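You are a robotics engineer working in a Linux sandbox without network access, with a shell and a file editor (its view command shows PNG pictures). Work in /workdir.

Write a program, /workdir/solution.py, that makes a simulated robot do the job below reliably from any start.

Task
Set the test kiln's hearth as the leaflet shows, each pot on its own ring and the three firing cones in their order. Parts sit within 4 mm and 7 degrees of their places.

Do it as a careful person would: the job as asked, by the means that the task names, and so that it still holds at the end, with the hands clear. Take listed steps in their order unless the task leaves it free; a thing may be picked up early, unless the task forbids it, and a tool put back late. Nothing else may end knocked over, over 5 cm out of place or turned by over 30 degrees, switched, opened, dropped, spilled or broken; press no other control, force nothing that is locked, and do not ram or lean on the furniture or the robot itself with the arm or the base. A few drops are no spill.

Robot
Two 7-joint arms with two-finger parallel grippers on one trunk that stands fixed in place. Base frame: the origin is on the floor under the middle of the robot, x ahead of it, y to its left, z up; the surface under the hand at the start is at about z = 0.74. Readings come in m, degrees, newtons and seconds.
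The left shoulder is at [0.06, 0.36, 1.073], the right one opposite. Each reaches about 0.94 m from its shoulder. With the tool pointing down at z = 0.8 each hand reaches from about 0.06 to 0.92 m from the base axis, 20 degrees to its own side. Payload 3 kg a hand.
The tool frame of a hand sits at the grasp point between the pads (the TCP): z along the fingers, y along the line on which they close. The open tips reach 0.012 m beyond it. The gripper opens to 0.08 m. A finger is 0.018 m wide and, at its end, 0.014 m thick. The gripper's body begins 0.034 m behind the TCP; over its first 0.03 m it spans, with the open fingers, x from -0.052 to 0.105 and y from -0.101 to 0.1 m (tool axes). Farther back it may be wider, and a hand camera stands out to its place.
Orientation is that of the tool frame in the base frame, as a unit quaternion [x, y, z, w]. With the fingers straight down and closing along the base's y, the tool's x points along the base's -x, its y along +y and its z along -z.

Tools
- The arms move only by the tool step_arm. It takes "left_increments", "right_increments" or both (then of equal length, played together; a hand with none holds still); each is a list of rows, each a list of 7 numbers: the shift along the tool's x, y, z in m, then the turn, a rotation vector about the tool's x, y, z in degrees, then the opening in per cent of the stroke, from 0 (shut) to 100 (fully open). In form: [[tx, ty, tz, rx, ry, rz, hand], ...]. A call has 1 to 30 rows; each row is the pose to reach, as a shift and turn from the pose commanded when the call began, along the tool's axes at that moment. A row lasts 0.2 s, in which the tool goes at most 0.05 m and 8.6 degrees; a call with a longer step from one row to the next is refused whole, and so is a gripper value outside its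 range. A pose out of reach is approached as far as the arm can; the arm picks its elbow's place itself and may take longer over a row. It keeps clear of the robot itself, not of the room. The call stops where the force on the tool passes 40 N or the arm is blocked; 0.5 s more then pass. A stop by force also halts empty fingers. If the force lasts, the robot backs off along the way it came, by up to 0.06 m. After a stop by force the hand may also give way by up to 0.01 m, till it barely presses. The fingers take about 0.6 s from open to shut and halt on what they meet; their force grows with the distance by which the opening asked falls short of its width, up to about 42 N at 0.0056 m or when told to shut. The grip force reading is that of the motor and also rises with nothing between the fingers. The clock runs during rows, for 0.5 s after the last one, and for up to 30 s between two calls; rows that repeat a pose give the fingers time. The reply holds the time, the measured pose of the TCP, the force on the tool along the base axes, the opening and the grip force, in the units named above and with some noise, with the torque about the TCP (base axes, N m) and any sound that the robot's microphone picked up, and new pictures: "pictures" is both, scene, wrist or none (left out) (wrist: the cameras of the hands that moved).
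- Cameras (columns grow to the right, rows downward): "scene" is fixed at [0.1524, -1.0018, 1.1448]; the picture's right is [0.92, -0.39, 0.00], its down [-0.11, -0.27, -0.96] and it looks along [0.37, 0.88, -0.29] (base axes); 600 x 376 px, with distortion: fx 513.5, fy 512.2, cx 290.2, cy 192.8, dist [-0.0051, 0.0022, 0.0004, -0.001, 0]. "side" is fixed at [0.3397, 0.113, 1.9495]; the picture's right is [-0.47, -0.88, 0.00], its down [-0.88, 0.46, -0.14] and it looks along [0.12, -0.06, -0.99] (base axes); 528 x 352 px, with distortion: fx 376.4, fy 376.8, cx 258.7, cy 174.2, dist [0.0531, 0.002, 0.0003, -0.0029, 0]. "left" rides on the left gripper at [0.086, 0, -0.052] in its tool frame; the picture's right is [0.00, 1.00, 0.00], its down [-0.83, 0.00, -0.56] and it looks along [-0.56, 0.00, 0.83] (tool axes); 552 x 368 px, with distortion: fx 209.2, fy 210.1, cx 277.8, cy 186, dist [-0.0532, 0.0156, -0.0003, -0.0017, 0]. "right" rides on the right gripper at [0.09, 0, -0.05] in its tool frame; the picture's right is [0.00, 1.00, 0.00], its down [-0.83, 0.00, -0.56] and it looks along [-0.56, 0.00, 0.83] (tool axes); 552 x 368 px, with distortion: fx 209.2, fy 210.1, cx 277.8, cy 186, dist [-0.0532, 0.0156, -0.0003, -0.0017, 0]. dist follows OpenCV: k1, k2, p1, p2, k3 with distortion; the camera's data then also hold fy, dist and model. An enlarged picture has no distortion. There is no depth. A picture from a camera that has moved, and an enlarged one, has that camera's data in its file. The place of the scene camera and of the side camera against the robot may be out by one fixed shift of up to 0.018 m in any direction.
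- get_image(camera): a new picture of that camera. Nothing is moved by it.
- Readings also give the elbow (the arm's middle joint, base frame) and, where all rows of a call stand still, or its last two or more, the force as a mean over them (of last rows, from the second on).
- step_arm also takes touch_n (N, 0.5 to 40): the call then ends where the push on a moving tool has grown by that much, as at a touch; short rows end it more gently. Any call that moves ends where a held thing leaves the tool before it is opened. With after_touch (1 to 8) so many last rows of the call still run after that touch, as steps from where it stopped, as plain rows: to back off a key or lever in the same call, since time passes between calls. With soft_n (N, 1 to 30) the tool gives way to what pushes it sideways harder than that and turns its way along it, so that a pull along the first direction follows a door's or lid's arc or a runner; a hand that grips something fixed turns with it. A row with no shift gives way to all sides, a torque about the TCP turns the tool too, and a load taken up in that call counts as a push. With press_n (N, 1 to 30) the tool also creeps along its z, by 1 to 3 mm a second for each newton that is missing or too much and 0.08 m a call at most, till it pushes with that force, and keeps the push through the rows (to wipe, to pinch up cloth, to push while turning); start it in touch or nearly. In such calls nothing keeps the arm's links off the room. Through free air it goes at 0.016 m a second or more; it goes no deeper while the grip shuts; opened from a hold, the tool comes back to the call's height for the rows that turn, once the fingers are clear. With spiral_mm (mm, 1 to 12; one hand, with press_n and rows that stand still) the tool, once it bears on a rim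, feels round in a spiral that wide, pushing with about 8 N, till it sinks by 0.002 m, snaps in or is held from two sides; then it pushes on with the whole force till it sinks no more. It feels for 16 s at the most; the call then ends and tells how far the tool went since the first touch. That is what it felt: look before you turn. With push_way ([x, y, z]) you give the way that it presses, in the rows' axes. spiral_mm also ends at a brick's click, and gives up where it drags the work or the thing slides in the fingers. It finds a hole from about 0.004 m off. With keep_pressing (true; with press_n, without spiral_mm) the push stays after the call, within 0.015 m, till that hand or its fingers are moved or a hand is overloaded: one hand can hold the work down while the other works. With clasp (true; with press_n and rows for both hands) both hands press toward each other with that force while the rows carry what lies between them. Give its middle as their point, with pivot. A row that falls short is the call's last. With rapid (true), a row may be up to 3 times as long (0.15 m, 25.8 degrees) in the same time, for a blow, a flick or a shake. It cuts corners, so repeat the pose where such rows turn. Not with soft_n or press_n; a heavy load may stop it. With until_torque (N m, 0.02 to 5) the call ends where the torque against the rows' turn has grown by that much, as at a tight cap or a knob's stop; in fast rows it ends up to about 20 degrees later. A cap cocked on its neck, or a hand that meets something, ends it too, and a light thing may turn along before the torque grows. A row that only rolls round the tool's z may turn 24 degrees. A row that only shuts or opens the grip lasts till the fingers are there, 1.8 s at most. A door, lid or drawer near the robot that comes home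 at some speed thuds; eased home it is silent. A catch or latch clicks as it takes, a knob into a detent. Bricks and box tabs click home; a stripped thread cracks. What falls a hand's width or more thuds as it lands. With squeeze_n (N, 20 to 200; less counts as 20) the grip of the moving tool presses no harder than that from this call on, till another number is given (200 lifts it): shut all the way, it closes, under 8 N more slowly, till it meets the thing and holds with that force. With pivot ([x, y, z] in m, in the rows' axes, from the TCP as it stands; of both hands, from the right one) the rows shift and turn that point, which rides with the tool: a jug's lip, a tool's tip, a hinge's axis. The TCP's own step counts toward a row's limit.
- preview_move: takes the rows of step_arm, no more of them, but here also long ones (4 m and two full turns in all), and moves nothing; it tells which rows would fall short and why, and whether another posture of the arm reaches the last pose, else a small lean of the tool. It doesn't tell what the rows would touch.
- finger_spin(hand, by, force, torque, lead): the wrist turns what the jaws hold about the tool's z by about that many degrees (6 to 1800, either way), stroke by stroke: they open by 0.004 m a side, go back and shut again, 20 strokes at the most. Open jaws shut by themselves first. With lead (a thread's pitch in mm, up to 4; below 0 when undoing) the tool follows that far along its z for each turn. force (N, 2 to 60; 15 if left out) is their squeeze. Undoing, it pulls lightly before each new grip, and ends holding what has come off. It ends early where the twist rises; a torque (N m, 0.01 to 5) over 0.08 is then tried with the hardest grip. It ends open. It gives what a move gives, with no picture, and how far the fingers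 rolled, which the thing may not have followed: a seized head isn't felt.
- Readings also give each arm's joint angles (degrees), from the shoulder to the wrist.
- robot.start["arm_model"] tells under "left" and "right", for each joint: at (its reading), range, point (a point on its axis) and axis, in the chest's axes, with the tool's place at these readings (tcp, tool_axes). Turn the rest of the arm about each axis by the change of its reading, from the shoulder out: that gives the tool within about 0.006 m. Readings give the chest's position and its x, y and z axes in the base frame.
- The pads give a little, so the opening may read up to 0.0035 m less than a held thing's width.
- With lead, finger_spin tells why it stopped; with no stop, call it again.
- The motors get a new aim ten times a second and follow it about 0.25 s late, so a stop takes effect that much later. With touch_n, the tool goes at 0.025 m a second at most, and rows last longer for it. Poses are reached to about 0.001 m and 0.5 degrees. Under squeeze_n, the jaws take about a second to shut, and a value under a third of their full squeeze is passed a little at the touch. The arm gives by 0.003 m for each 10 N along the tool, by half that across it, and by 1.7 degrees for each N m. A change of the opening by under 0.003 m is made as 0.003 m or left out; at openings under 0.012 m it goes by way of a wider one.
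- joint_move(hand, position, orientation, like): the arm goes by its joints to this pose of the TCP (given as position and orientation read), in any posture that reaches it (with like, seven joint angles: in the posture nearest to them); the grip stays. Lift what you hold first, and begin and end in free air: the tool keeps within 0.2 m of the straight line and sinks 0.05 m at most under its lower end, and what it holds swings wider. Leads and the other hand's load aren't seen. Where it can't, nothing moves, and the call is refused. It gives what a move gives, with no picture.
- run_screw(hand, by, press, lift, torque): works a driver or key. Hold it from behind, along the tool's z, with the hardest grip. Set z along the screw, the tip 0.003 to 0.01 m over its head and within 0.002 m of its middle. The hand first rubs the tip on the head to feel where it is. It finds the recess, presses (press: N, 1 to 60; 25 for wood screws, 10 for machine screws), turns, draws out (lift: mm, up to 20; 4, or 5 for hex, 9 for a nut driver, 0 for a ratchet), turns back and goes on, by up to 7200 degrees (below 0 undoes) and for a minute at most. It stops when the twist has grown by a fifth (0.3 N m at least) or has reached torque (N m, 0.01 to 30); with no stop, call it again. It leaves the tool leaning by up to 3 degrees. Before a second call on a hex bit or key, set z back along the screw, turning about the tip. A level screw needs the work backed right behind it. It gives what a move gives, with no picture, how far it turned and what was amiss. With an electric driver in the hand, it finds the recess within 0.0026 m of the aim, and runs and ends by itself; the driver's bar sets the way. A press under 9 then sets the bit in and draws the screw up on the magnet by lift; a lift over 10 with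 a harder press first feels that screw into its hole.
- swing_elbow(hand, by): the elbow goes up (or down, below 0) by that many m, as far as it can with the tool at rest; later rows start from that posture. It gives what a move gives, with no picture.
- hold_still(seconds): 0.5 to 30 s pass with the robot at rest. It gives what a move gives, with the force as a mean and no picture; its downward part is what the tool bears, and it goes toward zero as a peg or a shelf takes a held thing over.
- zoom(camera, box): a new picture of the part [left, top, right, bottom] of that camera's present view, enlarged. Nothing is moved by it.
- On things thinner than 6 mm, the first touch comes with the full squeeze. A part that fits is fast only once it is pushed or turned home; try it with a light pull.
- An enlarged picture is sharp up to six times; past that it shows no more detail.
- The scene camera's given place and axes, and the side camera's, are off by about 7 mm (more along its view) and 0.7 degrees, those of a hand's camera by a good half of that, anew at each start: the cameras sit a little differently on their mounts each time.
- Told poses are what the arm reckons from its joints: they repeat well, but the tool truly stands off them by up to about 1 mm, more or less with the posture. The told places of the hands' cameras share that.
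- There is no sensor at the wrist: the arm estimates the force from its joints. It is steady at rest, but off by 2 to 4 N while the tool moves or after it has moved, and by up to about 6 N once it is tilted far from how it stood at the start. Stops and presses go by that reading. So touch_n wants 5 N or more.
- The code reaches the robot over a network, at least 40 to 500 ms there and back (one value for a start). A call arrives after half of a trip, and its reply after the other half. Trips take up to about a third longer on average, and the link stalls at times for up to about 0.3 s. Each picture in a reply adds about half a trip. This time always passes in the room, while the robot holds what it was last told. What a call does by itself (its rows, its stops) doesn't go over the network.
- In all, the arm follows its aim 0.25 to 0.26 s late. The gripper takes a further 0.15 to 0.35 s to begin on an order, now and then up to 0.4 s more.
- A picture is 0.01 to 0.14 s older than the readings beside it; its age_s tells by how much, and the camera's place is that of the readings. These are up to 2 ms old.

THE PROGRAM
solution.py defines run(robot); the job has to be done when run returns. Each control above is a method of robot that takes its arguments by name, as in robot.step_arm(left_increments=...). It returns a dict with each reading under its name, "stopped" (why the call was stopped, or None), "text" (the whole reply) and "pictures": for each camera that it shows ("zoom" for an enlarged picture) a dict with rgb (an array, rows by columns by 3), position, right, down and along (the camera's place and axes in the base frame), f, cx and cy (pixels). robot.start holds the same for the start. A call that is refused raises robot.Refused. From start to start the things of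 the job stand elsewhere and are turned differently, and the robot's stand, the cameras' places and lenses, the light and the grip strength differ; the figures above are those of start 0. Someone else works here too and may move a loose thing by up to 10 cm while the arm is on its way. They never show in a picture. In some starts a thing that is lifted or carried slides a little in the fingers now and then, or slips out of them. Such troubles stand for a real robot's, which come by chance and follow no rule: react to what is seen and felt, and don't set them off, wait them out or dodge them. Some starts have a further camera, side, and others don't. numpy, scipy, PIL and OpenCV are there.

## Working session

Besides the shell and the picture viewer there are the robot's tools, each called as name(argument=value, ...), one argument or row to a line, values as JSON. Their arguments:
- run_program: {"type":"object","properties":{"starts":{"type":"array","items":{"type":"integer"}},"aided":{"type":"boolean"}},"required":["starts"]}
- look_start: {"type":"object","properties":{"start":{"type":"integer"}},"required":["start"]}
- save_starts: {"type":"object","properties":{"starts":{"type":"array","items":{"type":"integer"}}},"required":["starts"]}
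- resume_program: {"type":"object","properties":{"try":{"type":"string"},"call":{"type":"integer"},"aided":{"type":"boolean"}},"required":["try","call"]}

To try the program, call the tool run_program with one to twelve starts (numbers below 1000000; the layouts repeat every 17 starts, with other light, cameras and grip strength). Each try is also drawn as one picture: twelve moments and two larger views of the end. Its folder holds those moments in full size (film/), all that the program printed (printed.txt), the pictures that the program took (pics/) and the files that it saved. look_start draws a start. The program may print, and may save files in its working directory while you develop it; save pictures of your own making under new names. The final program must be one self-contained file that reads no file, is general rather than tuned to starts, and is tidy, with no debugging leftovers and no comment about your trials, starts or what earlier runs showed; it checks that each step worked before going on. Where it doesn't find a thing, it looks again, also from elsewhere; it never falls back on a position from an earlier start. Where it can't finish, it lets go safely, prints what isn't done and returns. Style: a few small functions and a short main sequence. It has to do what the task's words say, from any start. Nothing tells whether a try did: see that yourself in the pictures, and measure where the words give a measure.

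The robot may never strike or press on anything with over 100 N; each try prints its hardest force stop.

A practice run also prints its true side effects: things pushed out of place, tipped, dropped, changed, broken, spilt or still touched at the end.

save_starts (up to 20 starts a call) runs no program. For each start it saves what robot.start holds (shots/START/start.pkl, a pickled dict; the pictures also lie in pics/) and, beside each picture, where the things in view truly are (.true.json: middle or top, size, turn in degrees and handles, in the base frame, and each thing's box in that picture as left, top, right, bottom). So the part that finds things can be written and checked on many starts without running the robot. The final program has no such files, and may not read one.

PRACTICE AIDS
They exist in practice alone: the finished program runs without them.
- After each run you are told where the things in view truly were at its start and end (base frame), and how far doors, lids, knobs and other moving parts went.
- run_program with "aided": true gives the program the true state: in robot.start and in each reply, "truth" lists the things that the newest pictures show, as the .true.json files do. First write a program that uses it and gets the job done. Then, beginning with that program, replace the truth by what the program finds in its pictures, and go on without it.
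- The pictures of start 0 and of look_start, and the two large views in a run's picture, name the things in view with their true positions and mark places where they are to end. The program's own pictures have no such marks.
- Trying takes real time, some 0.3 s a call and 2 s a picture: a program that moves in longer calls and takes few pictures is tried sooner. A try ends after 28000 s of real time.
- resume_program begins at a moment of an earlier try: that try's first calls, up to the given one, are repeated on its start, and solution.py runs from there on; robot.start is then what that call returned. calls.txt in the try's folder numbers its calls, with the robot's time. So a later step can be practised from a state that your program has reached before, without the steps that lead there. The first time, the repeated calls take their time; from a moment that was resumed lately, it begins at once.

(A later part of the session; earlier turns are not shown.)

run_program(
  starts=[213,210,300,301,302,303,304,305,306,307,308,309],
  aided=true,
)

```text
start 213: the program ran to its end; ended at 959 s after 530 calls; force stops 0; side effects: none; picture: runs/035_start213/film.png
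truly, at the start (base frame, m): tall kiln prop middle [0.762, 0.086, 0.793], turned -127.0 degrees; tall kiln prop middle [0.497, 0.144, 0.793], turned -128.0 degrees; tall kiln prop middle [0.468, 0.215, 0.793], turned 175.0 degrees; green bud bottle middle [0.668, -0.428, 0.778], turned -104.0 degrees; black bud bottle middle [0.526, -0.41, 0.778], turned -116.0 degrees; blue bud bottle middle [0.432, -0.389, 0.778], turned 40.0 degrees; three-ring kiln shelf middle [0.712, 0.27, 0.779], turned -72.0 degrees; short kiln prop middle [0.511, 0.304, 0.779], turned 169.0 degrees; short kiln prop middle [0.516, 0.032, 0.779], turned 7.0 degrees; short kiln prop middle [0.421, 0.347, 0.779], turned -51.0 degrees; white sake cup middle [0.507, -0.531, 0.763], turned 167.0 degrees; red sake cup middle [0.516, -0.186, 0.763], turned 24.0 degrees; yellow sake cup middle [0.512, -0.3, 0.763], turned 30.0 degrees; top kiln shelf middle [0.673, -0.258, 0.779], turned -93.0 degrees; brown salt jar middle [0.762, -0.454, 0.759], turned -71.0 degrees; salt jar lid middle [0.839, -0.097, 0.753], turned 116.0 degrees
truly, at the end (base frame, m): tall kiln prop middle [0.696, -0.078, 0.834], turned -142.0 degrees; tall kiln prop middle [0.696, 0.077, 0.833], turned -97.0 degrees; tall kiln prop middle [0.575, -0.001, 0.833], turned 160.0 degrees; green bud bottle middle [0.591, 0.064, 0.818], turned -89.0 degrees; black bud bottle middle [0.681, 0.0, 0.818], turned -90.0 degrees; blue bud bottle middle [0.591, -0.064, 0.818], turned -91.0 degrees; three-ring kiln shelf middle [0.634, 0.0, 0.872], turned -90.0 degrees; short kiln prop middle [0.695, 0.078, 0.915], turned 154.0 degrees; short kiln prop middle [0.696, -0.079, 0.915], turned 52.0 degrees; short kiln prop middle [0.575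, 0.0, 0.915], turned -83.0 degrees; white sake cup middle [0.592, 0.064, 0.899], turned -177.0 degrees; red sake cup middle [0.681, 0.0, 0.899], turned -7.0 degrees; yellow sake cup middle [0.589, -0.063, 0.899], turned 120.0 degrees; top kiln shelf middle [0.635, 0.0, 0.94], turned -90.0 degrees; brown salt jar middle [0.614, 0.052, 0.963], turned -27.0 degrees; salt jar lid middle [0.614, 0.053, 0.988], turned 117.0 degrees

start 210: the program ran to its end; ended at 1047 s after 590 calls; force stops 0; side effects: none; picture: runs/035_start210/film.png
truly, at the start (base frame, m): tall kiln prop middle [0.614, 0.165, 0.793], turned -26.0 degrees; tall kiln prop middle [0.569, 0.103, 0.793], turned 98.0 degrees; tall kiln prop middle [0.767, 0.336, 0.793], turned -85.0 degrees; green bud bottle middle [0.893, -0.407, 0.778], turned -15.0 degrees; black bud bottle middle [0.824, -0.521, 0.778], turned -131.0 degrees; blue bud bottle middle [0.714, -0.28, 0.778], turned 125.0 degrees; three-ring kiln shelf middle [0.895, 0.228, 0.779], turned -90.0 degrees; short kiln prop middle [0.552, 0.188, 0.779], turned 45.0 degrees; short kiln prop middle [0.685, 0.192, 0.779], turned -8.0 degrees; short kiln prop middle [0.546, -0.024, 0.779], turned 55.0 degrees; white sake cup middle [0.72, -0.401, 0.763], turned -97.0 degrees; red sake cup middle [0.609, -0.175, 0.763], turned -95.0 degrees; yellow sake cup middle [0.596, -0.277, 0.763], turned -64.0 degrees; top kiln shelf middle [0.856, -0.251, 0.779], turned -95.0 degrees; brown salt jar middle [0.719, -0.492, 0.759], turned -156.0 degrees; salt jar lid middle [0.809, -0.399, 0.753], turned -171.0 degrees
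truly, at the end (base frame, m): tall kiln prop middle [0.846, 0.078, 0.833], turned -26.0 degrees; tall kiln prop middle [0.845, -0.079, 0.834], turned 98.0 degrees; tall kiln prop middle [0.726, 0.0, 0.833], turned -115.0 degrees; green bud bottle middle [0.741, 0.065, 0.818], turned -92.0 degrees; black bud bottle middle [0.831, -0.001, 0.818], turned -90.0 degrees; blue bud bottle middle [0.74, -0.063, 0.818], turned 0.0 degrees; three-ring kiln shelf middle [0.785, 0.0, 0.872], turned -90.0 degrees; short kiln prop middle [0.845, 0.079, 0.915], turned 45.0 degrees; short kiln prop middle [0.726, 0.001, 0.915], turned -23.0 degrees; short kiln prop middle [0.845, -0.078, 0.915], turned 71.0 degrees; white sake cup middle [0.742, 0.065, 0.899], turned -85.0 degrees; red sake cup middle [0.831, 0.0, 0.899], turned -141.0 degrees; yellow sake cup middle [0.74, -0.063, 0.899], turned 11.0 degrees; top kiln shelf middle [0.786, 0.0, 0.94], turned -90.0 degrees; brown salt jar middle [0.764, 0.053, 0.963], turned -113.0 degrees; salt jar lid middle [0.764, 0.053, 0.988], turned -82.0 degrees
the jar is not where it was

start 300: the program ran to its end; ended at 1106 s after 564 calls; force stops 0; side effects: none; picture: runs/035_start300/film.png
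truly, at the start (base frame, m): tall kiln prop middle [0.601, 0.0, 0.793], turned -125.0 degrees; tall kiln prop middle [0.531, 0.046, 0.793], turned 16.0 degrees; tall kiln prop middle [0.62, 0.4, 0.793], turned 70.0 degrees; green bud bottle middle [0.882, -0.464, 0.778], turned -96.0 degrees; black bud bottle middle [0.791, -0.544, 0.778], turned 25.0 degrees; blue bud bottle middle [0.89, -0.154, 0.778], turned 71.0 degrees; three-ring kiln shelf middle [0.781, 0.242, 0.779], turned -82.0 degrees; short kiln prop middle [0.578, 0.215, 0.779], turned -76.0 degrees; short kiln prop middle [0.538, 0.137, 0.779], turned -159.0 degrees; short kiln prop middle [0.569, 0.266, 0.779], turned 95.0 degrees; white sake cup middle [0.694, -0.601, 0.763], turned -13.0 degrees; red sake cup middle [0.558, -0.252, 0.763], turned 20.0 degrees; yellow sake cup middle [0.556, -0.355, 0.763], turned -123.0 degrees; top kiln shelf middle [0.704, -0.287, 0.779], turned -99.0 degrees; brown salt jar middle [0.857, -0.324, 0.759], turned 55.0 degrees; salt jar lid middle [0.64, -0.458, 0.753], turned 173.0 degrees
truly, at the end (base frame, m): tall kiln prop middle [0.796, -0.128, 0.833], turned -170.0 degrees; tall kiln prop middle [0.796, 0.027, 0.833], turned 17.0 degrees; tall kiln prop middle [0.675, -0.051, 0.833], turned 40.0 degrees; green bud bottle middle [0.692, 0.014, 0.818], turned -92.0 degrees; black bud bottle middle [0.781, -0.051, 0.818], turned 90.0 degrees; blue bud bottle middle [0.689, -0.114, 0.818], turned 91.0 degrees; three-ring kiln shelf middle [0.734, -0.05, 0.872], turned -90.0 degrees; short kiln prop middle [0.795, 0.028, 0.915], turned 179.0 degrees; short kiln prop middle [0.795, -0.128, 0.915], turned 171.0 degrees; short kiln prop middle [0.675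, -0.05, 0.915], turned 79.0 degrees; white sake cup middle [0.691, 0.015, 0.899], turned 2.0 degrees; red sake cup middle [0.782, -0.049, 0.899], turned 35.0 degrees; yellow sake cup middle [0.691, -0.114, 0.899], turned -18.0 degrees; top kiln shelf middle [0.736, -0.05, 0.94], turned -90.0 degrees; brown salt jar middle [0.714, 0.0, 0.963], turned 85.0 degrees; salt jar lid middle [0.714, -0.001, 0.988], turned -127.0 degrees

start 301: the program ran to its end; ended at 455 s after 239 calls; force stops 1, the hardest at 40 N; side effects: ks shelf on the floor; picture: runs/035_start301/film.png
truly, at the start (base frame, m): tall kiln prop middle [0.461, 0.079, 0.793], turned -109.0 degrees; tall kiln prop middle [0.563, 0.213, 0.793], turned 91.0 degrees; tall kiln prop middle [0.57, 0.316, 0.793], turned 74.0 degrees; green bud bottle middle [0.871, -0.068, 0.778], turned -101.0 degrees; black bud bottle middle [0.796, -0.44, 0.778], turned -118.0 degrees; blue bud bottle middle [0.577, -0.186, 0.778], turned -74.0 degrees; three-ring kiln shelf middle [0.795, 0.221, 0.779], turned -90.0 degrees; short kiln prop middle [0.55, 0.428, 0.779], turned 180.0 degrees; short kiln prop middle [0.504, 0.333, 0.779], turned 70.0 degrees; short kiln prop middle [0.491, 0.273, 0.779], turned 20.0 degrees; white sake cup middle [0.584, -0.376, 0.763], turned 88.0 degrees; red sake cup middle [0.499, -0.234, 0.763], turned 72.0 degrees; yellow sake cup middle [0.578, -0.265, 0.763], turned -90.0 degrees; top kiln shelf middle [0.709, -0.253, 0.779], turned -89.0 degrees; brown salt jar middle [0.683, -0.472, 0.759], turned 7.0 degrees; salt jar lid middle [0.505, -0.365, 0.753], turned 152.0 degrees
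truly, at the end (base frame, m): 
the left arm was stopped in row 2 (left hand): the force on the tool passed its limit at 40 N (the readings are from after the stop); the commanded pose is now the measured one
the three-ring shelf is not where it was
Stopped because the three-ring shelf was not found again. Not set: three-ring shelf, short prop, short prop, short prop, red cup, white cup, yellow cup, top shelf, cone holder, jar, lid, pink cone, yellow cone, green cone

start 302: the program ran to its end; ended at 901 s after 540 calls; force stops 0; side effects: none; picture: runs/035_start302/film.png
truly, at the start (base frame, m): tall kiln prop middle [0.559, 0.064, 0.793], turned 30.0 degrees; tall kiln prop middle [0.478, 0.357, 0.793], turned 124.0 degrees; tall kiln prop middle [0.635, 0.177, 0.793], turned -89.0 degrees; green bud bottle middle [0.548, -0.403, 0.778], turned -41.0 degrees; black bud bottle middle [0.49, -0.278, 0.778], turned -115.0 degrees; blue bud bottle middle [0.868, -0.279, 0.778], turned -86.0 degrees; three-ring kiln shelf middle [0.776, 0.143, 0.779], turned -81.0 degrees; short kiln prop middle [0.499, 0.255, 0.779], turned -39.0 degrees; short kiln prop middle [0.64, 0.277, 0.779], turned -89.0 degrees; short kiln prop middle [0.518, 0.19, 0.779], turned -42.0 degrees; white sake cup middle [0.573, -0.29, 0.763], turned -166.0 degrees; red sake cup middle [0.473, -0.405, 0.763], turned 70.0 degrees; yellow sake cup middle [0.607, -0.568, 0.763], turned 164.0 degrees; top kiln shelf middle [0.707, -0.364, 0.779], turned -90.0 degrees; brown salt jar middle [0.719, -0.552, 0.759], turned 124.0 degrees; salt jar lid middle [0.497, -0.518, 0.753], turned -93.0 degrees
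truly, at the end (base frame, m): tall kiln prop middle [0.745, -0.178, 0.833], turned 1.0 degrees; tall kiln prop middle [0.625, -0.1, 0.833], turned 79.0 degrees; tall kiln prop middle [0.745, -0.023, 0.833], turned -104.0 degrees; green bud bottle middle [0.641, -0.037, 0.818], turned 0.0 degrees; black bud bottle middle [0.731, -0.1, 0.818], turned -90.0 degrees; blue bud bottle middle [0.641, -0.164, 0.818], turned -90.0 degrees; three-ring kiln shelf middle [0.685, -0.101, 0.872], turned -90.0 degrees; short kiln prop middle [0.745, -0.023, 0.915], turned -70.0 degrees; short kiln prop middle [0.626, -0.1, 0.915], turned -119.0 degrees; short kiln prop middle [0.744, -0.177, 0.915], turned -72.0 degrees; white sake cup middle [0.642, -0.036, 0.899], turned -151.0 degrees; red sake cup middle [0.731, -0.1, 0.899], turned 85.0 degrees; yellow sake cup middle [0.64, -0.164, 0.899], turned -76.0 degrees; top kiln shelf middle [0.686, -0.1, 0.94], turned -90.0 degrees; brown salt jar middle [0.663, -0.05, 0.963], turned 140.0 degrees; salt jar lid middle [0.663, -0.05, 0.988], turned -47.0 degrees

start 303: the program ran to its end; ended at 973 s after 535 calls; force stops 0; side effects: none; picture: runs/035_start303/film.png
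truly, at the start (base frame, m): tall kiln prop middle [0.719, 0.085, 0.793], turned -40.0 degrees; tall kiln prop middle [0.488, 0.393, 0.793], turned -41.0 degrees; tall kiln prop middle [0.6, 0.342, 0.793], turned -19.0 degrees; green bud bottle middle [0.616, -0.397, 0.778], turned 63.0 degrees; black bud bottle middle [0.559, -0.572, 0.778], turned 57.0 degrees; blue bud bottle middle [0.601, -0.259, 0.778], turned 79.0 degrees; three-ring kiln shelf middle [0.735, 0.227, 0.779], turned -83.0 degrees; short kiln prop middle [0.536, 0.298, 0.779], turned 142.0 degrees; short kiln prop middle [0.572, 0.163, 0.779], turned 54.0 degrees; short kiln prop middle [0.483, 0.006, 0.779], turned 21.0 degrees; white sake cup middle [0.667, -0.578, 0.763], turned 77.0 degrees; red sake cup middle [0.5, -0.235, 0.763], turned -168.0 degrees; yellow sake cup middle [0.535, -0.442, 0.763], turned -133.0 degrees; top kiln shelf middle [0.742, -0.323, 0.779], turned -89.0 degrees; brown salt jar middle [0.646, -0.485, 0.759], turned 134.0 degrees; salt jar lid middle [0.796, -0.506, 0.753], turned -157.0 degrees
truly, at the end (base frame, m): tall kiln prop middle [0.745, -0.128, 0.833], turned -10.0 degrees; tall kiln prop middle [0.625, -0.05, 0.833], turned -71.0 degrees; tall kiln prop middle [0.746, 0.028, 0.833], turned -49.0 degrees; green bud bottle middle [0.641, 0.013, 0.818], turned 90.0 degrees; black bud bottle middle [0.731, -0.05, 0.818], turned 91.0 degrees; blue bud bottle middle [0.64, -0.114, 0.818], turned 0.0 degrees; three-ring kiln shelf middle [0.685, -0.05, 0.872], turned -90.0 degrees; short kiln prop middle [0.625, -0.05, 0.915], turned 114.0 degrees; short kiln prop middle [0.745, 0.028, 0.915], turned 39.0 degrees; short kiln prop middle [0.745,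 -0.128, 0.915], turned -10.0 degrees; white sake cup middle [0.641, 0.014, 0.899], turned 92.0 degrees; red sake cup middle [0.732, -0.049, 0.899], turned -112.0 degrees; yellow sake cup middle [0.641, -0.113, 0.899], turned -28.0 degrees; top kiln shelf middle [0.685, -0.05, 0.94], turned -90.0 degrees; brown salt jar middle [0.663, 0.001, 0.963], turned 179.0 degrees; salt jar lid middle [0.663, 0.001, 0.988], turned -81.0 degrees
the red cup is not where it was

start 304: the program ran to its end; ended at 866 s after 522 calls; force stops 0; side effects: none; picture: runs/035_start304/film.png
truly, at the start (base frame, m): tall kiln prop middle [0.783, 0.11, 0.793], turned -9.0 degrees; tall kiln prop middle [0.804, 0.209, 0.793], turned 130.0 degrees; tall kiln prop middle [0.588, 0.418, 0.793], turned 172.0 degrees; green bud bottle middle [0.434, -0.202, 0.778], turned -164.0 degrees; black bud bottle middle [0.522, -0.414, 0.778], turned -65.0 degrees; blue bud bottle middle [0.521, -0.227, 0.778], turned -109.0 degrees; three-ring kiln shelf middle [0.669, 0.283, 0.779], turned -90.0 degrees; short kiln prop middle [0.498, 0.19, 0.779], turned -1.0 degrees; short kiln prop middle [0.437, 0.203, 0.779], turned 51.0 degrees; short kiln prop middle [0.473, 0.281, 0.779], turned -158.0 degrees; white sake cup middle [0.439, -0.47, 0.763], turned 2.0 degrees; red sake cup middle [0.426, -0.272, 0.763], turned -162.0 degrees; yellow sake cup middle [0.521, -0.157, 0.763], turned -175.0 degrees; top kiln shelf middle [0.712, -0.305, 0.779], turned -91.0 degrees; brown salt jar middle [0.674, -0.543, 0.759], turned 87.0 degrees; salt jar lid middle [0.513, -0.328, 0.753], turned -27.0 degrees
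truly, at the end (base frame, m): tall kiln prop middle [0.695, -0.079, 0.833], turned -99.0 degrees; tall kiln prop middle [0.695, 0.077, 0.833], turned 84.0 degrees; tall kiln prop middle [0.575, 0.0, 0.833], turned 141.0 degrees; green bud bottle middle [0.591, 0.064, 0.818], turned -180.0 degrees; black bud bottle middle [0.682, 0.0, 0.818], turned 0.0 degrees; blue bud bottle middle [0.59, -0.063, 0.818], turned 180.0 degrees; three-ring kiln shelf middle [0.636, 0.0, 0.872], turned -90.0 degrees; short kiln prop middle [0.695, -0.078, 0.915], turned -32.0 degrees; short kiln prop middle [0.695, 0.077, 0.915], turned 50.0 degrees; short kiln prop middle [0.575, 0.0, 0.915], turned -174.0 degrees; white sake cup middle [0.592, 0.064, 0.899], turned 17.0 degrees; red sake cup middle [0.68, 0.001, 0.899], turned -72.0 degrees; yellow sake cup middle [0.589, -0.063, 0.899], turned -117.0 degrees; top kiln shelf middle [0.635, 0.0, 0.94], turned -90.0 degrees; brown salt jar middle [0.613, 0.051, 0.963], turned 132.0 degrees; salt jar lid middle [0.613, 0.05, 0.988], turned 2.0 degrees
the yellow cup is not where it was

start 305: the program ran to its end; ended at 848 s after 524 calls; force stops 0; side effects: none; picture: runs/035_start305/film.png
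truly, at the start (base frame, m): tall kiln prop middle [0.494, 0.154, 0.793], turned 114.0 degrees; tall kiln prop middle [0.446, 0.22, 0.793], turned -104.0 degrees; tall kiln prop middle [0.505, 0.235, 0.793], turned 59.0 degrees; green bud bottle middle [0.561, -0.246, 0.778], turned -100.0 degrees; black bud bottle middle [0.693, -0.481, 0.778], turned 74.0 degrees; blue bud bottle middle [0.797, -0.081, 0.778], turned 143.0 degrees; three-ring kiln shelf middle [0.693, 0.196, 0.779], turned -71.0 degrees; short kiln prop middle [0.511, 0.291, 0.779], turned 151.0 degrees; short kiln prop middle [0.513, 0.096, 0.779], turned 120.0 degrees; short kiln prop middle [0.531, 0.366, 0.779], turned -9.0 degrees; white sake cup middle [0.467, -0.368, 0.763], turned -114.0 degrees; red sake cup middle [0.485, -0.266, 0.763], turned 125.0 degrees; yellow sake cup middle [0.446, -0.458, 0.763], turned 110.0 degrees; top kiln shelf middle [0.693, -0.312, 0.779], turned -92.0 degrees; brown salt jar middle [0.693, -0.598, 0.759], turned 167.0 degrees; salt jar lid middle [0.611, -0.521, 0.753], turned 131.0 degrees
truly, at the end (base frame, m): tall kiln prop middle [0.695, -0.128, 0.833], turned 84.0 degrees; tall kiln prop middle [0.695, 0.028, 0.833], turned -43.0 degrees; tall kiln prop middle [0.575, -0.05, 0.833], turned 29.0 degrees; green bud bottle middle [0.591, 0.014, 0.818], turned -90.0 degrees; black bud bottle middle [0.681, -0.049, 0.818], turned 91.0 degrees; blue bud bottle middle [0.591, -0.113, 0.818], turned -90.0 degrees; three-ring kiln shelf middle [0.636, -0.051, 0.872], turned -90.0 degrees; short kiln prop middle [0.694, 0.028, 0.915], turned 136.0 degrees; short kiln prop middle [0.694, -0.128, 0.915], turned 90.0 degrees; short kiln prop middle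 [0.575, -0.05, 0.915], turned -55.0 degrees; white sake cup middle [0.592, 0.015, 0.899], turned -113.0 degrees; red sake cup middle [0.681, -0.05, 0.899], turned 123.0 degrees; yellow sake cup middle [0.591, -0.114, 0.899], turned -145.0 degrees; top kiln shelf middle [0.636, -0.051, 0.94], turned -90.0 degrees; brown salt jar middle [0.613, 0.001, 0.963], turned -148.0 degrees; salt jar lid middle [0.613, 0.001, 0.988], turned 176.0 degrees
the red cup is not where it was

start 306: the program ran to its end; ended at 898 s after 507 calls; force stops 0; side effects: none; picture: runs/035_start306/film.png
truly, at the start (base frame, m): tall kiln prop middle [0.464, 0.43, 0.793], turned 45.0 degrees; tall kiln prop middle [0.464, 0.054, 0.793], turned -161.0 degrees; tall kiln prop middle [0.713, 0.093, 0.793], turned -66.0 degrees; green bud bottle middle [0.748, -0.073, 0.778], turned 137.0 degrees; black bud bottle middle [0.384, -0.342, 0.778], turned 93.0 degrees; blue bud bottle middle [0.475, -0.197, 0.778], turned 37.0 degrees; three-ring kiln shelf middle [0.577, 0.235, 0.779], turned -87.0 degrees; short kiln prop middle [0.799, 0.042, 0.779], turned -106.0 degrees; short kiln prop middle [0.442, 0.294, 0.779], turned 46.0 degrees; short kiln prop middle [0.41, 0.216, 0.779], turned -105.0 degrees; white sake cup middle [0.565, -0.507, 0.763], turned 172.0 degrees; red sake cup middle [0.457, -0.301, 0.763], turned 154.0 degrees; yellow sake cup middle [0.383, -0.22, 0.763], turned 3.0 degrees; top kiln shelf middle [0.62, -0.265, 0.779], turned -90.0 degrees; brown salt jar middle [0.484, -0.407, 0.759], turned 88.0 degrees; salt jar lid middle [0.651, -0.493, 0.753], turned 178.0 degrees
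truly, at the end (base frame, m): tall kiln prop middle [0.525, 0.001, 0.834], turned -15.0 degrees; tall kiln prop middle [0.644, -0.078, 0.834], turned -175.0 degrees; tall kiln prop middle [0.646, 0.078, 0.833], turned -81.0 degrees; green bud bottle middle [0.542, 0.064, 0.818], turned 0.0 degrees; black bud bottle middle [0.632, 0.0, 0.818], turned 91.0 degrees; blue bud bottle middle [0.54, -0.063, 0.818], turned 90.0 degrees; three-ring kiln shelf middle [0.586, 0.0, 0.872], turned -90.0 degrees; short kiln prop middle [0.645, -0.077, 0.915], turned -15.0 degrees; short kiln prop middle [0.525, 0.001, 0.915], turned 16.0 degrees; white sake cup middle [0.541, 0.065, 0.899], turned -173.0 degrees; red sake cup middle [0.631, 0.001, 0.899], turned -101.0 degrees; yellow sake cup middle [0.541, -0.064, 0.899], turned 63.0 degrees; top kiln shelf middle [0.585, 0.0, 0.94], turned -90.0 degrees; brown salt jar middle [0.563, 0.05, 0.963], turned 134.0 degrees; salt jar lid middle [0.564, 0.05, 0.988], turned -121.0 degrees; cone plaque middle [0.586, -0.039, 0.953], turned 90.0 degrees

start 307: the program ran to its end; ended at 1131 s after 552 calls; force stops 0; side effects: none; picture: runs/035_start307/film.png
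truly, at the start (base frame, m): tall kiln prop middle [0.457, 0.108, 0.793], turned -40.0 degrees; tall kiln prop middle [0.38, 0.465, 0.793], turned 152.0 degrees; tall kiln prop middle [0.54, 0.239, 0.793], turned -58.0 degrees; green bud bottle middle [0.5, -0.213, 0.778], turned -69.0 degrees; black bud bottle middle [0.373, -0.152, 0.778], turned 109.0 degrees; blue bud bottle middle [0.75, -0.006, 0.778], turned 158.0 degrees; three-ring kiln shelf middle [0.672, 0.347, 0.779], turned -84.0 degrees; short kiln prop middle [0.455, 0.285, 0.779], turned 7.0 degrees; short kiln prop middle [0.568, 0.185, 0.779], turned -26.0 degrees; short kiln prop middle [0.4, 0.19, 0.779], turned -18.0 degrees; white sake cup middle [0.387, -0.327, 0.763], turned 47.0 degrees; red sake cup middle [0.447, -0.429, 0.763], turned -137.0 degrees; yellow sake cup middle [0.472, -0.134, 0.763], turned 68.0 degrees; top kiln shelf middle [0.632, -0.236, 0.779], turned -91.0 degrees; brown salt jar middle [0.619, -0.436, 0.759], turned -10.0 degrees; salt jar lid middle [0.688, -0.339, 0.753], turned 59.0 degrees
truly, at the end (base frame, m): tall kiln prop middle [0.645, -0.027, 0.833], turned -55.0 degrees; tall kiln prop middle [0.526, 0.05, 0.833], turned 107.0 degrees; tall kiln prop middle [0.645, 0.127, 0.834], turned -58.0 degrees; green bud bottle middle [0.541, 0.114, 0.818], turned -90.0 degrees; black bud bottle middle [0.632, 0.05, 0.818], turned 91.0 degrees; blue bud bottle middle [0.542, -0.014, 0.818], turned -89.0 degrees; three-ring kiln shelf middle [0.585, 0.05, 0.872], turned -90.0 degrees; short kiln prop middle [0.525, 0.05, 0.915], turned -8.0 degrees; short kiln prop middle [0.646, -0.028, 0.915], turned -11.0 degrees; short kiln prop middle [0.645, 0.128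, 0.915], turned -4.0 degrees; white sake cup middle [0.542, 0.115, 0.899], turned 47.0 degrees; red sake cup middle [0.63, 0.05, 0.899], turned -17.0 degrees; yellow sake cup middle [0.54, -0.015, 0.899], turned 143.0 degrees; top kiln shelf middle [0.585, 0.05, 0.94], turned -90.0 degrees; brown salt jar middle [0.563, 0.101, 0.963], turned 35.0 degrees; salt jar lid middle [0.562, 0.101, 0.988], turned 134.0 degrees

start 308: the program ran to its end; ended at 877 s after 541 calls; force stops 0; side effects: none; picture: runs/035_start308/film.png
truly, at the start (base frame, m): tall kiln prop middle [0.506, 0.323, 0.793], turned 1.0 degrees; tall kiln prop middle [0.758, 0.048, 0.793], turned -113.0 degrees; tall kiln prop middle [0.434, 0.315, 0.793], turned -46.0 degrees; green bud bottle middle [0.652, -0.525, 0.778], turned 154.0 degrees; black bud bottle middle [0.724, -0.524, 0.778], turned -176.0 degrees; blue bud bottle middle [0.837, -0.149, 0.778], turned 104.0 degrees; three-ring kiln shelf middle [0.711, 0.218, 0.779], turned -67.0 degrees; short kiln prop middle [0.536, 0.136, 0.779], turned 156.0 degrees; short kiln prop middle [0.506, 0.012, 0.779], turned 13.0 degrees; short kiln prop middle [0.608, 0.388, 0.779], turned 107.0 degrees; white sake cup middle [0.527, -0.374, 0.763], turned 35.0 degrees; red sake cup middle [0.518, -0.216, 0.763], turned -85.0 degrees; yellow sake cup middle [0.537, -0.293, 0.763], turned 24.0 degrees; top kiln shelf middle [0.67, -0.315, 0.779], turned -90.0 degrees; brown salt jar middle [0.561, -0.509, 0.759], turned 102.0 degrees; salt jar lid middle [0.739, -0.44, 0.753], turned 137.0 degrees
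truly, at the end (base frame, m): tall kiln prop middle [0.576, -0.05, 0.833], turned -43.0 degrees; tall kiln prop middle [0.696, -0.128, 0.833], turned -127.0 degrees; tall kiln prop middle [0.696, 0.028, 0.834], turned -91.0 degrees; green bud bottle middle [0.592, 0.014, 0.818], turned -180.0 degrees; black bud bottle middle [0.682, -0.05, 0.818], turned -89.0 degrees; blue bud bottle middle [0.59, -0.113, 0.818], turned -180.0 degrees; three-ring kiln shelf middle [0.635, -0.05, 0.872], turned -90.0 degrees; short kiln prop middle [0.695, 0.028, 0.915], turned 156.0 degrees; short kiln prop middle [0.695, -0.129, 0.915], turned 43.0 degrees; short kiln prop middle [0.576, -0.05, 0.915], turned 2.0 degrees; white sake cup middle [0.592, 0.015, 0.899], turned 35.0 degrees; red sake cup middle [0.681, -0.051, 0.899], turned -116.0 degrees; yellow sake cup middle [0.591, -0.113, 0.899], turned 129.0 degrees; top kiln shelf middle [0.636, -0.05, 0.94], turned -90.0 degrees; brown salt jar middle [0.613, 0.001, 0.963], turned 147.0 degrees; salt jar lid middle [0.613, 0.0, 0.988], turned -73.0 degrees

start 309: the program ran to its end; ended at 838 s after 506 calls; force stops 0; side effects: none; picture: runs/035_start309/film.png
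truly, at the start (base frame, m): tall kiln prop middle [0.514, 0.369, 0.793], turned 109.0 degrees; tall kiln prop middle [0.7, 0.269, 0.793], turned 132.0 degrees; tall kiln prop middle [0.633, 0.45, 0.793], turned -113.0 degrees; green bud bottle middle [0.594, -0.256, 0.778], turned -3.0 degrees; black bud bottle middle [0.77, -0.329, 0.778], turned 103.0 degrees; blue bud bottle middle [0.619, -0.096, 0.778], turned -74.0 degrees; three-ring kiln shelf middle [0.843, 0.318, 0.779], turned -96.0 degrees; short kiln prop middle [0.573, 0.383, 0.779], turned -172.0 degrees; short kiln prop middle [0.577, 0.445, 0.779], turned 29.0 degrees; short kiln prop middle [0.63, 0.53, 0.779], turned 11.0 degrees; white sake cup middle [0.52, -0.238, 0.763], turned 115.0 degrees; red sake cup middle [0.526, -0.123, 0.763], turned -88.0 degrees; yellow sake cup middle [0.598, -0.182, 0.763], turned 178.0 degrees; top kiln shelf middle [0.77, -0.164, 0.779], turned -90.0 degrees; brown salt jar middle [0.667, -0.325, 0.759], turned 103.0 degrees; salt jar lid middle [0.733, -0.443, 0.753], turned 64.0 degrees
truly, at the end (base frame, m): tall kiln prop middle [0.795, 0.178, 0.833], turned 93.0 degrees; tall kiln prop middle [0.796, 0.021, 0.833], turned 102.0 degrees; tall kiln prop middle [0.675, 0.1, 0.833], turned -157.0 degrees; green bud bottle middle [0.691, 0.164, 0.818], turned 1.0 degrees; black bud bottle middle [0.78, 0.1, 0.818], turned -180.0 degrees; blue bud bottle middle [0.69, 0.037, 0.818], turned 0.0 degrees; three-ring kiln shelf middle [0.735, 0.1, 0.872], turned -90.0 degrees; short kiln prop middle [0.795, 0.021, 0.915], turned 85.0 degrees; short kiln prop middle [0.795, 0.177, 0.915], turned -30.0 degrees; short kiln prop middle [0.676, 0.1, 0.915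], turned -35.0 degrees; white sake cup middle [0.69, 0.163, 0.899], turned 70.0 degrees; red sake cup middle [0.781, 0.099, 0.899], turned -58.0 degrees; yellow sake cup middle [0.691, 0.036, 0.899], turned -92.0 degrees; top kiln shelf middle [0.735, 0.1, 0.94], turned -90.0 degrees; brown salt jar middle [0.714, 0.151, 0.963], turned 118.0 degrees; salt jar lid middle [0.714, 0.152, 0.988], turned 139.0 degrees
```

```bash
cd /workdir; tail -42 runs/035_start301/trace.txt | cut -c1-230; tail -25 runs/035_start301/joints.txt
```

```text
115   fit tall prop held share 0.97 moved [0.6, 0.3, -0.5] tilt 0.7 dyaw -0.0 z 0.8054 ('err', [1.5, -1.0, -0.2], 1, '')
116   settle 1 [0.0, -0.4, -0.2]
120   fit tall prop  share 0.95 moved [-0.3, -0.3, 0.0] tilt 0.0 dyaw 0.0 z 0.7800 ('err', [1.2, -1.4, 0.3], 0, '')
120 bring black bottle [ 0.797 -0.443  0.74 ] -> [46.0, -0.0, 40.0]
123 take right cost 1.7 tips 62 pick [ 0. -0.  1.] place -60.0
127   fit black bottle  share 1.00 moved [-1.3, 0.5, 0.0] tilt 0.0 dyaw 1.6 z 0.7400 ('err', [-0.5, -2.8, -0.0], 0, 1)
130   shut 0.0183 41.2 [-0.2, -0.6, 1.4]
135   fit black bottle held share 1.00 moved [-0.1, 0.2, 0.8] tilt 0.6 dyaw 3.8 z 0.7944 ('err', [-1.2, -0.9, 0.4], 0, 0)
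136   settle 1 [0.1, -0.1, 0.2]
140   fit black bottle  share 1.00 moved [0.3, -0.3, 0.0] tilt 0.0 dyaw 0.4 z 0.7800 ('err', [-0.2, -1.5, -0.0], 0, 0)
140 bring green bottle [ 0.871 -0.07   0.74 ] -> [-43.9, 64.0, 40.0]
143 take right cost 6.5 tips 62 pick [  8. -23. 200.] place 120.0
148   fit green bottle  share 1.00 moved [-0.7, 1.8, 0.0] tilt 0.0 dyaw -0.3 z 0.7400 ('err', [-0.5, 0.1, -0.0], 0, 0)
151   shut 0.0183 41.3 [-0.8, -1.4, 1.2]
156   fit green bottle held share 0.99 moved [0.9, 0.1, 0.6] tilt 0.4 dyaw -0.2 z 0.7940 ('err', [1.1, -1.3, 0.0], 0, 0)
157   settle 1 [0.3, -0.1, 0.2]
161   fit green bottle  share 0.99 moved [0.4, 0.1, 0.0] tilt 0.0 dyaw -0.4 z 0.7800 ('err', [0.9, -1.0, -0.0], 0, 1)
161 bring blue bottle [ 0.577 -0.188  0.74 ] -> [-44.1, -64.0, 40.0]
165 take right cost 0.6 tips 62 pick [ 0. -0. 62.] place -45.0
169   fit blue bottle  share 0.97 moved [0.3, -0.0, 0.0] tilt 0.0 dyaw -0.3 z 0.7400 ('err', [0.3, -1.8, -0.0], 0, 1)
172   shut 0.0181 40.8 [0.6, -0.8, 2.2]
177   fit blue bottle held share 0.99 moved [0.8, -1.2, 1.1] tilt 2.6 dyaw -0.8 z 0.7953 ('err', [-1.7, -0.8, 1.3], 0, 0)
178   settle 1 [0.0, -0.5, 0.4]
182   fit blue bottle  share 0.98 moved [-0.7, 0.2, 0.0] tilt 0.0 dyaw -0.4 z 0.7800 ('err', [-0.3, -0.9, -0.0], 0, 1)
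182 inspect 
186   fit tall prop  share 0.98 moved [-0.4, -0.3, 0.0] tilt 0.0 dyaw 0.0 z 0.7800 ('err', [0.2, -1.8, 0.3], 0, '')
187   fit tall prop  share 0.98 moved [0.4, -0.3, 0.0] tilt 0.0 dyaw 0.0 z 0.7800 ('err', [1.1, -1.0, 0.3], 0, '')
188   fit tall prop  share 0.97 moved [0.1, -0.6, 0.0] tilt 0.0 dyaw 0.0 z 0.7800 ('err', [1.3, -2.0, 0.3], 0, '')
189   fit black bottle  share 1.00 moved [0.9, -0.6, 0.0] tilt 0.0 dyaw -0.2 z 0.7800 ('err', [0.7, -2.0, -0.0], 0, 0)
190   fit green bottle  share 1.00 moved [-0.5, -1.0, 0.0] tilt 0.0 dyaw -0.6 z 0.7800 ('err', [0.4, -2.1, -0.0], 0, 0)
191   fit blue bottle  share 1.00 moved [0.8, -0.2, 0.0] tilt 0.0 dyaw -0.2 z 0.7800 ('err', [0.5, -1.0, -0.0], 0, 0)
191 bring three-ring shelf [0.796 0.22  0.775] -> [0.0, 0.0, 128.0]
195   fit three-ring shelf  share 0.96 moved [-0.3, 0.1, 0.0] tilt 0.0 dyaw 0.1 z 0.7750 ('err', [0.5, -0.8, -0.0], 0, 0)
195 take_shelf left cost 2.3 hold [4.0, 90.0, 4.0] [ 0. -1. -0.]
203    STOP stopped in row 2 (left hand): the force on the tool passed its limit at 40 N (the readings [0.7987, 0.2925, 0.8276] [0.4, 1.7, -0.9] 0.0079
203   !! Blocked the left arm was stopped in row 2 (left hand): the force on the tool passed its limit at 40 N (the readings are from after the stop); the commanded pose is now the measured one
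207    SOUND {'heard': 'thud, thud'}
209   fit three-ring shelf  share 0.18 moved [6.8, -2.2, 0.0] tilt 0.0 dyaw -0.8 z 0.7750 ('err', [356.3, -202.1, -213.0], 89, -14)
209 look_for three-ring shelf
239   !! Trouble the three-ring shelf was not found again
239   !! Trouble the three-ring shelf was not found again
239 end elbow y 0.4651 hearth [ 0.68547459 -0.00113272  0.73999781] cpu 48 real 476
198 left [0.7986, 0.2805, 0.794] [-18, 65, 23, 69, 32, 60, -26] [0.3719, 0.4299, 1.1399] [-0.9, 0.2, -1.2] 0.0798
199 left [0.7989, 0.2852, 0.8032] [-20, 65, 25, 68, 33, 62, -27] [0.37, 0.439, 1.1391] [0.1, -0.2, -3.3] 0.0658
200 left [0.7988, 0.291, 0.8116] [-23, 66, 27, 67, 35, 65, -29] [0.368, 0.45, 1.132] [0.5, 0.4, -2.7] 0.0469
201 left [0.7992, 0.2922, 0.8192] [-25, 68, 29, 65, 37, 68, -30] [0.3681, 0.458, 1.1219] [0.5, 0.7, -2.3] 0.0301
202 left [0.7984, 0.2917, 0.8305] [-26, 70, 31, 63, 39, 72, -31] [0.367, 0.465, 1.112] [0.5, 0.5, -2.1] 0.0163
203 left [0.7987, 0.2925, 0.8276] [-26, 71, 31, 62, 39, 72, -31] [0.3669, 0.4651, 1.1101] [0.4, 1.7, -0.9] 0.0079
204 left [0.799, 0.2923, 0.8345] [-26, 70, 31, 63, 39, 72, -30] [0.366, 0.4649, 1.1158] [0.1, 0.1, -5.4] 0.0079
205 left [0.4484, 0.4214, 1.079] [-34, -30, 23, 145, 13, 64, -20] [0.0019, 0.2811, 1.385] [-0.4, 0.1, -5.1] 0.0079
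207 left [0.7617, 0.2279, 0.9585] [5, 43, 8, 69, -6, 78, 3] [0.334, 0.3229, 1.247] [0.0, 0.3, 1.1] 0.08
210 left [0.4494, 0.4208, 1.0817] [-8, -28, 0, 145, 0, 63, -9] [-0.0131, 0.3502, 1.3908] [0.3, -0.9, -0.4] 0.08
211 left [0.7729, 0.2265, 0.9253] [6, 48, 8, 65, -6, 77, 3] [0.3479, 0.32, 1.2211] [1.8, -2.2, 0.4] 0.08
213 left [0.7817, 0.2022, 0.9276] [10, 46, 0, 71, 10, 68, 66] [0.3391, 0.3111, 1.2351] [0.7, -0.2, -0.5] 0.08
215 left [0.7945, 0.2422, 0.9283] [1, 47, 15, 70, -22, 68, -65] [0.3441, 0.3322, 1.231] [-0.1, -1.4, 0.5] 0.08
216 left [0.7942, 0.2422, 0.9272] [1, 47, 15, 70, -22, 69, -65] [0.346, 0.332, 1.2291] [0.0, -1.0, -0.5] 0.08
218 left [0.8123, 0.2336, 0.928] [-6, 47, 24, 75, -30, 58, -115] [0.344, 0.3549, 1.2349] [-1.1, 0.3, 0.8] 0.08
220 left [0.4982, 0.4183, 1.0796] [-22, -13, 14, 130, 2, 72, -9] [0.0721, 0.344, 1.3989] [-0.4, -1.1, -0.8] 0.08
222 left [0.6795, 0.4, 1.0793] [-16, 24, 16, 84, -6, 89, 0] [0.2579, 0.3928, 1.3312] [0.1, -1.3, -1.1] 0.08
224 left [0.5195, 0.0986, 1.08] [0, 2, 28, 114, 4, 74, 27] [0.142, 0.3209, 1.3871] [-0.4, -1.7, 0.0] 0.08
226 left [0.6601, 0.1009, 1.0802] [1, 31, 28, 74, -8, 91, 29] [0.2858, 0.3159, 1.305] [0.9, -0.9, -1.1] 0.08
228 left [0.4482, 0.4193, 1.0801] [-21, -28, 11, 145, 6, 63, -14] [-0.0081, 0.317, 1.3901] [-0.8, -1.4, 0.1] 0.08
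230 right [0.5011, -0.4198, 1.0798] [-8, -12, 1, 129, -1, 73, -7] [0.0741, -0.3609, 1.3988] [-2.2, -1.2, 1.5] 0.08
232 right [0.6805, -0.3993, 1.0784] [-5, 23, 2, 84, -2, 88, -3] [0.258, -0.3748, 1.332] [-1.5, -0.6, 0.7] 0.08
234 right [0.5217, -0.0994, 1.0797] [12, 2, 16, 113, 4, 74, 27] [0.1431, -0.319, 1.3861] [0.2, -1.4, 0.5] 0.08
236 right [0.6612, -0.1005, 1.0804] [12, 30, 13, 74, 0, 91, 24] [0.2778, -0.2951, 1.307] [-0.1, -1.6, 0.7] 0.08
238 right [0.4517, -0.4197, 1.078] [-6, -27, -3, 145, -2, 62, -7] [-0.0109, -0.357, 1.392] [-1.4, -0.2, 0.7] 0.08
```

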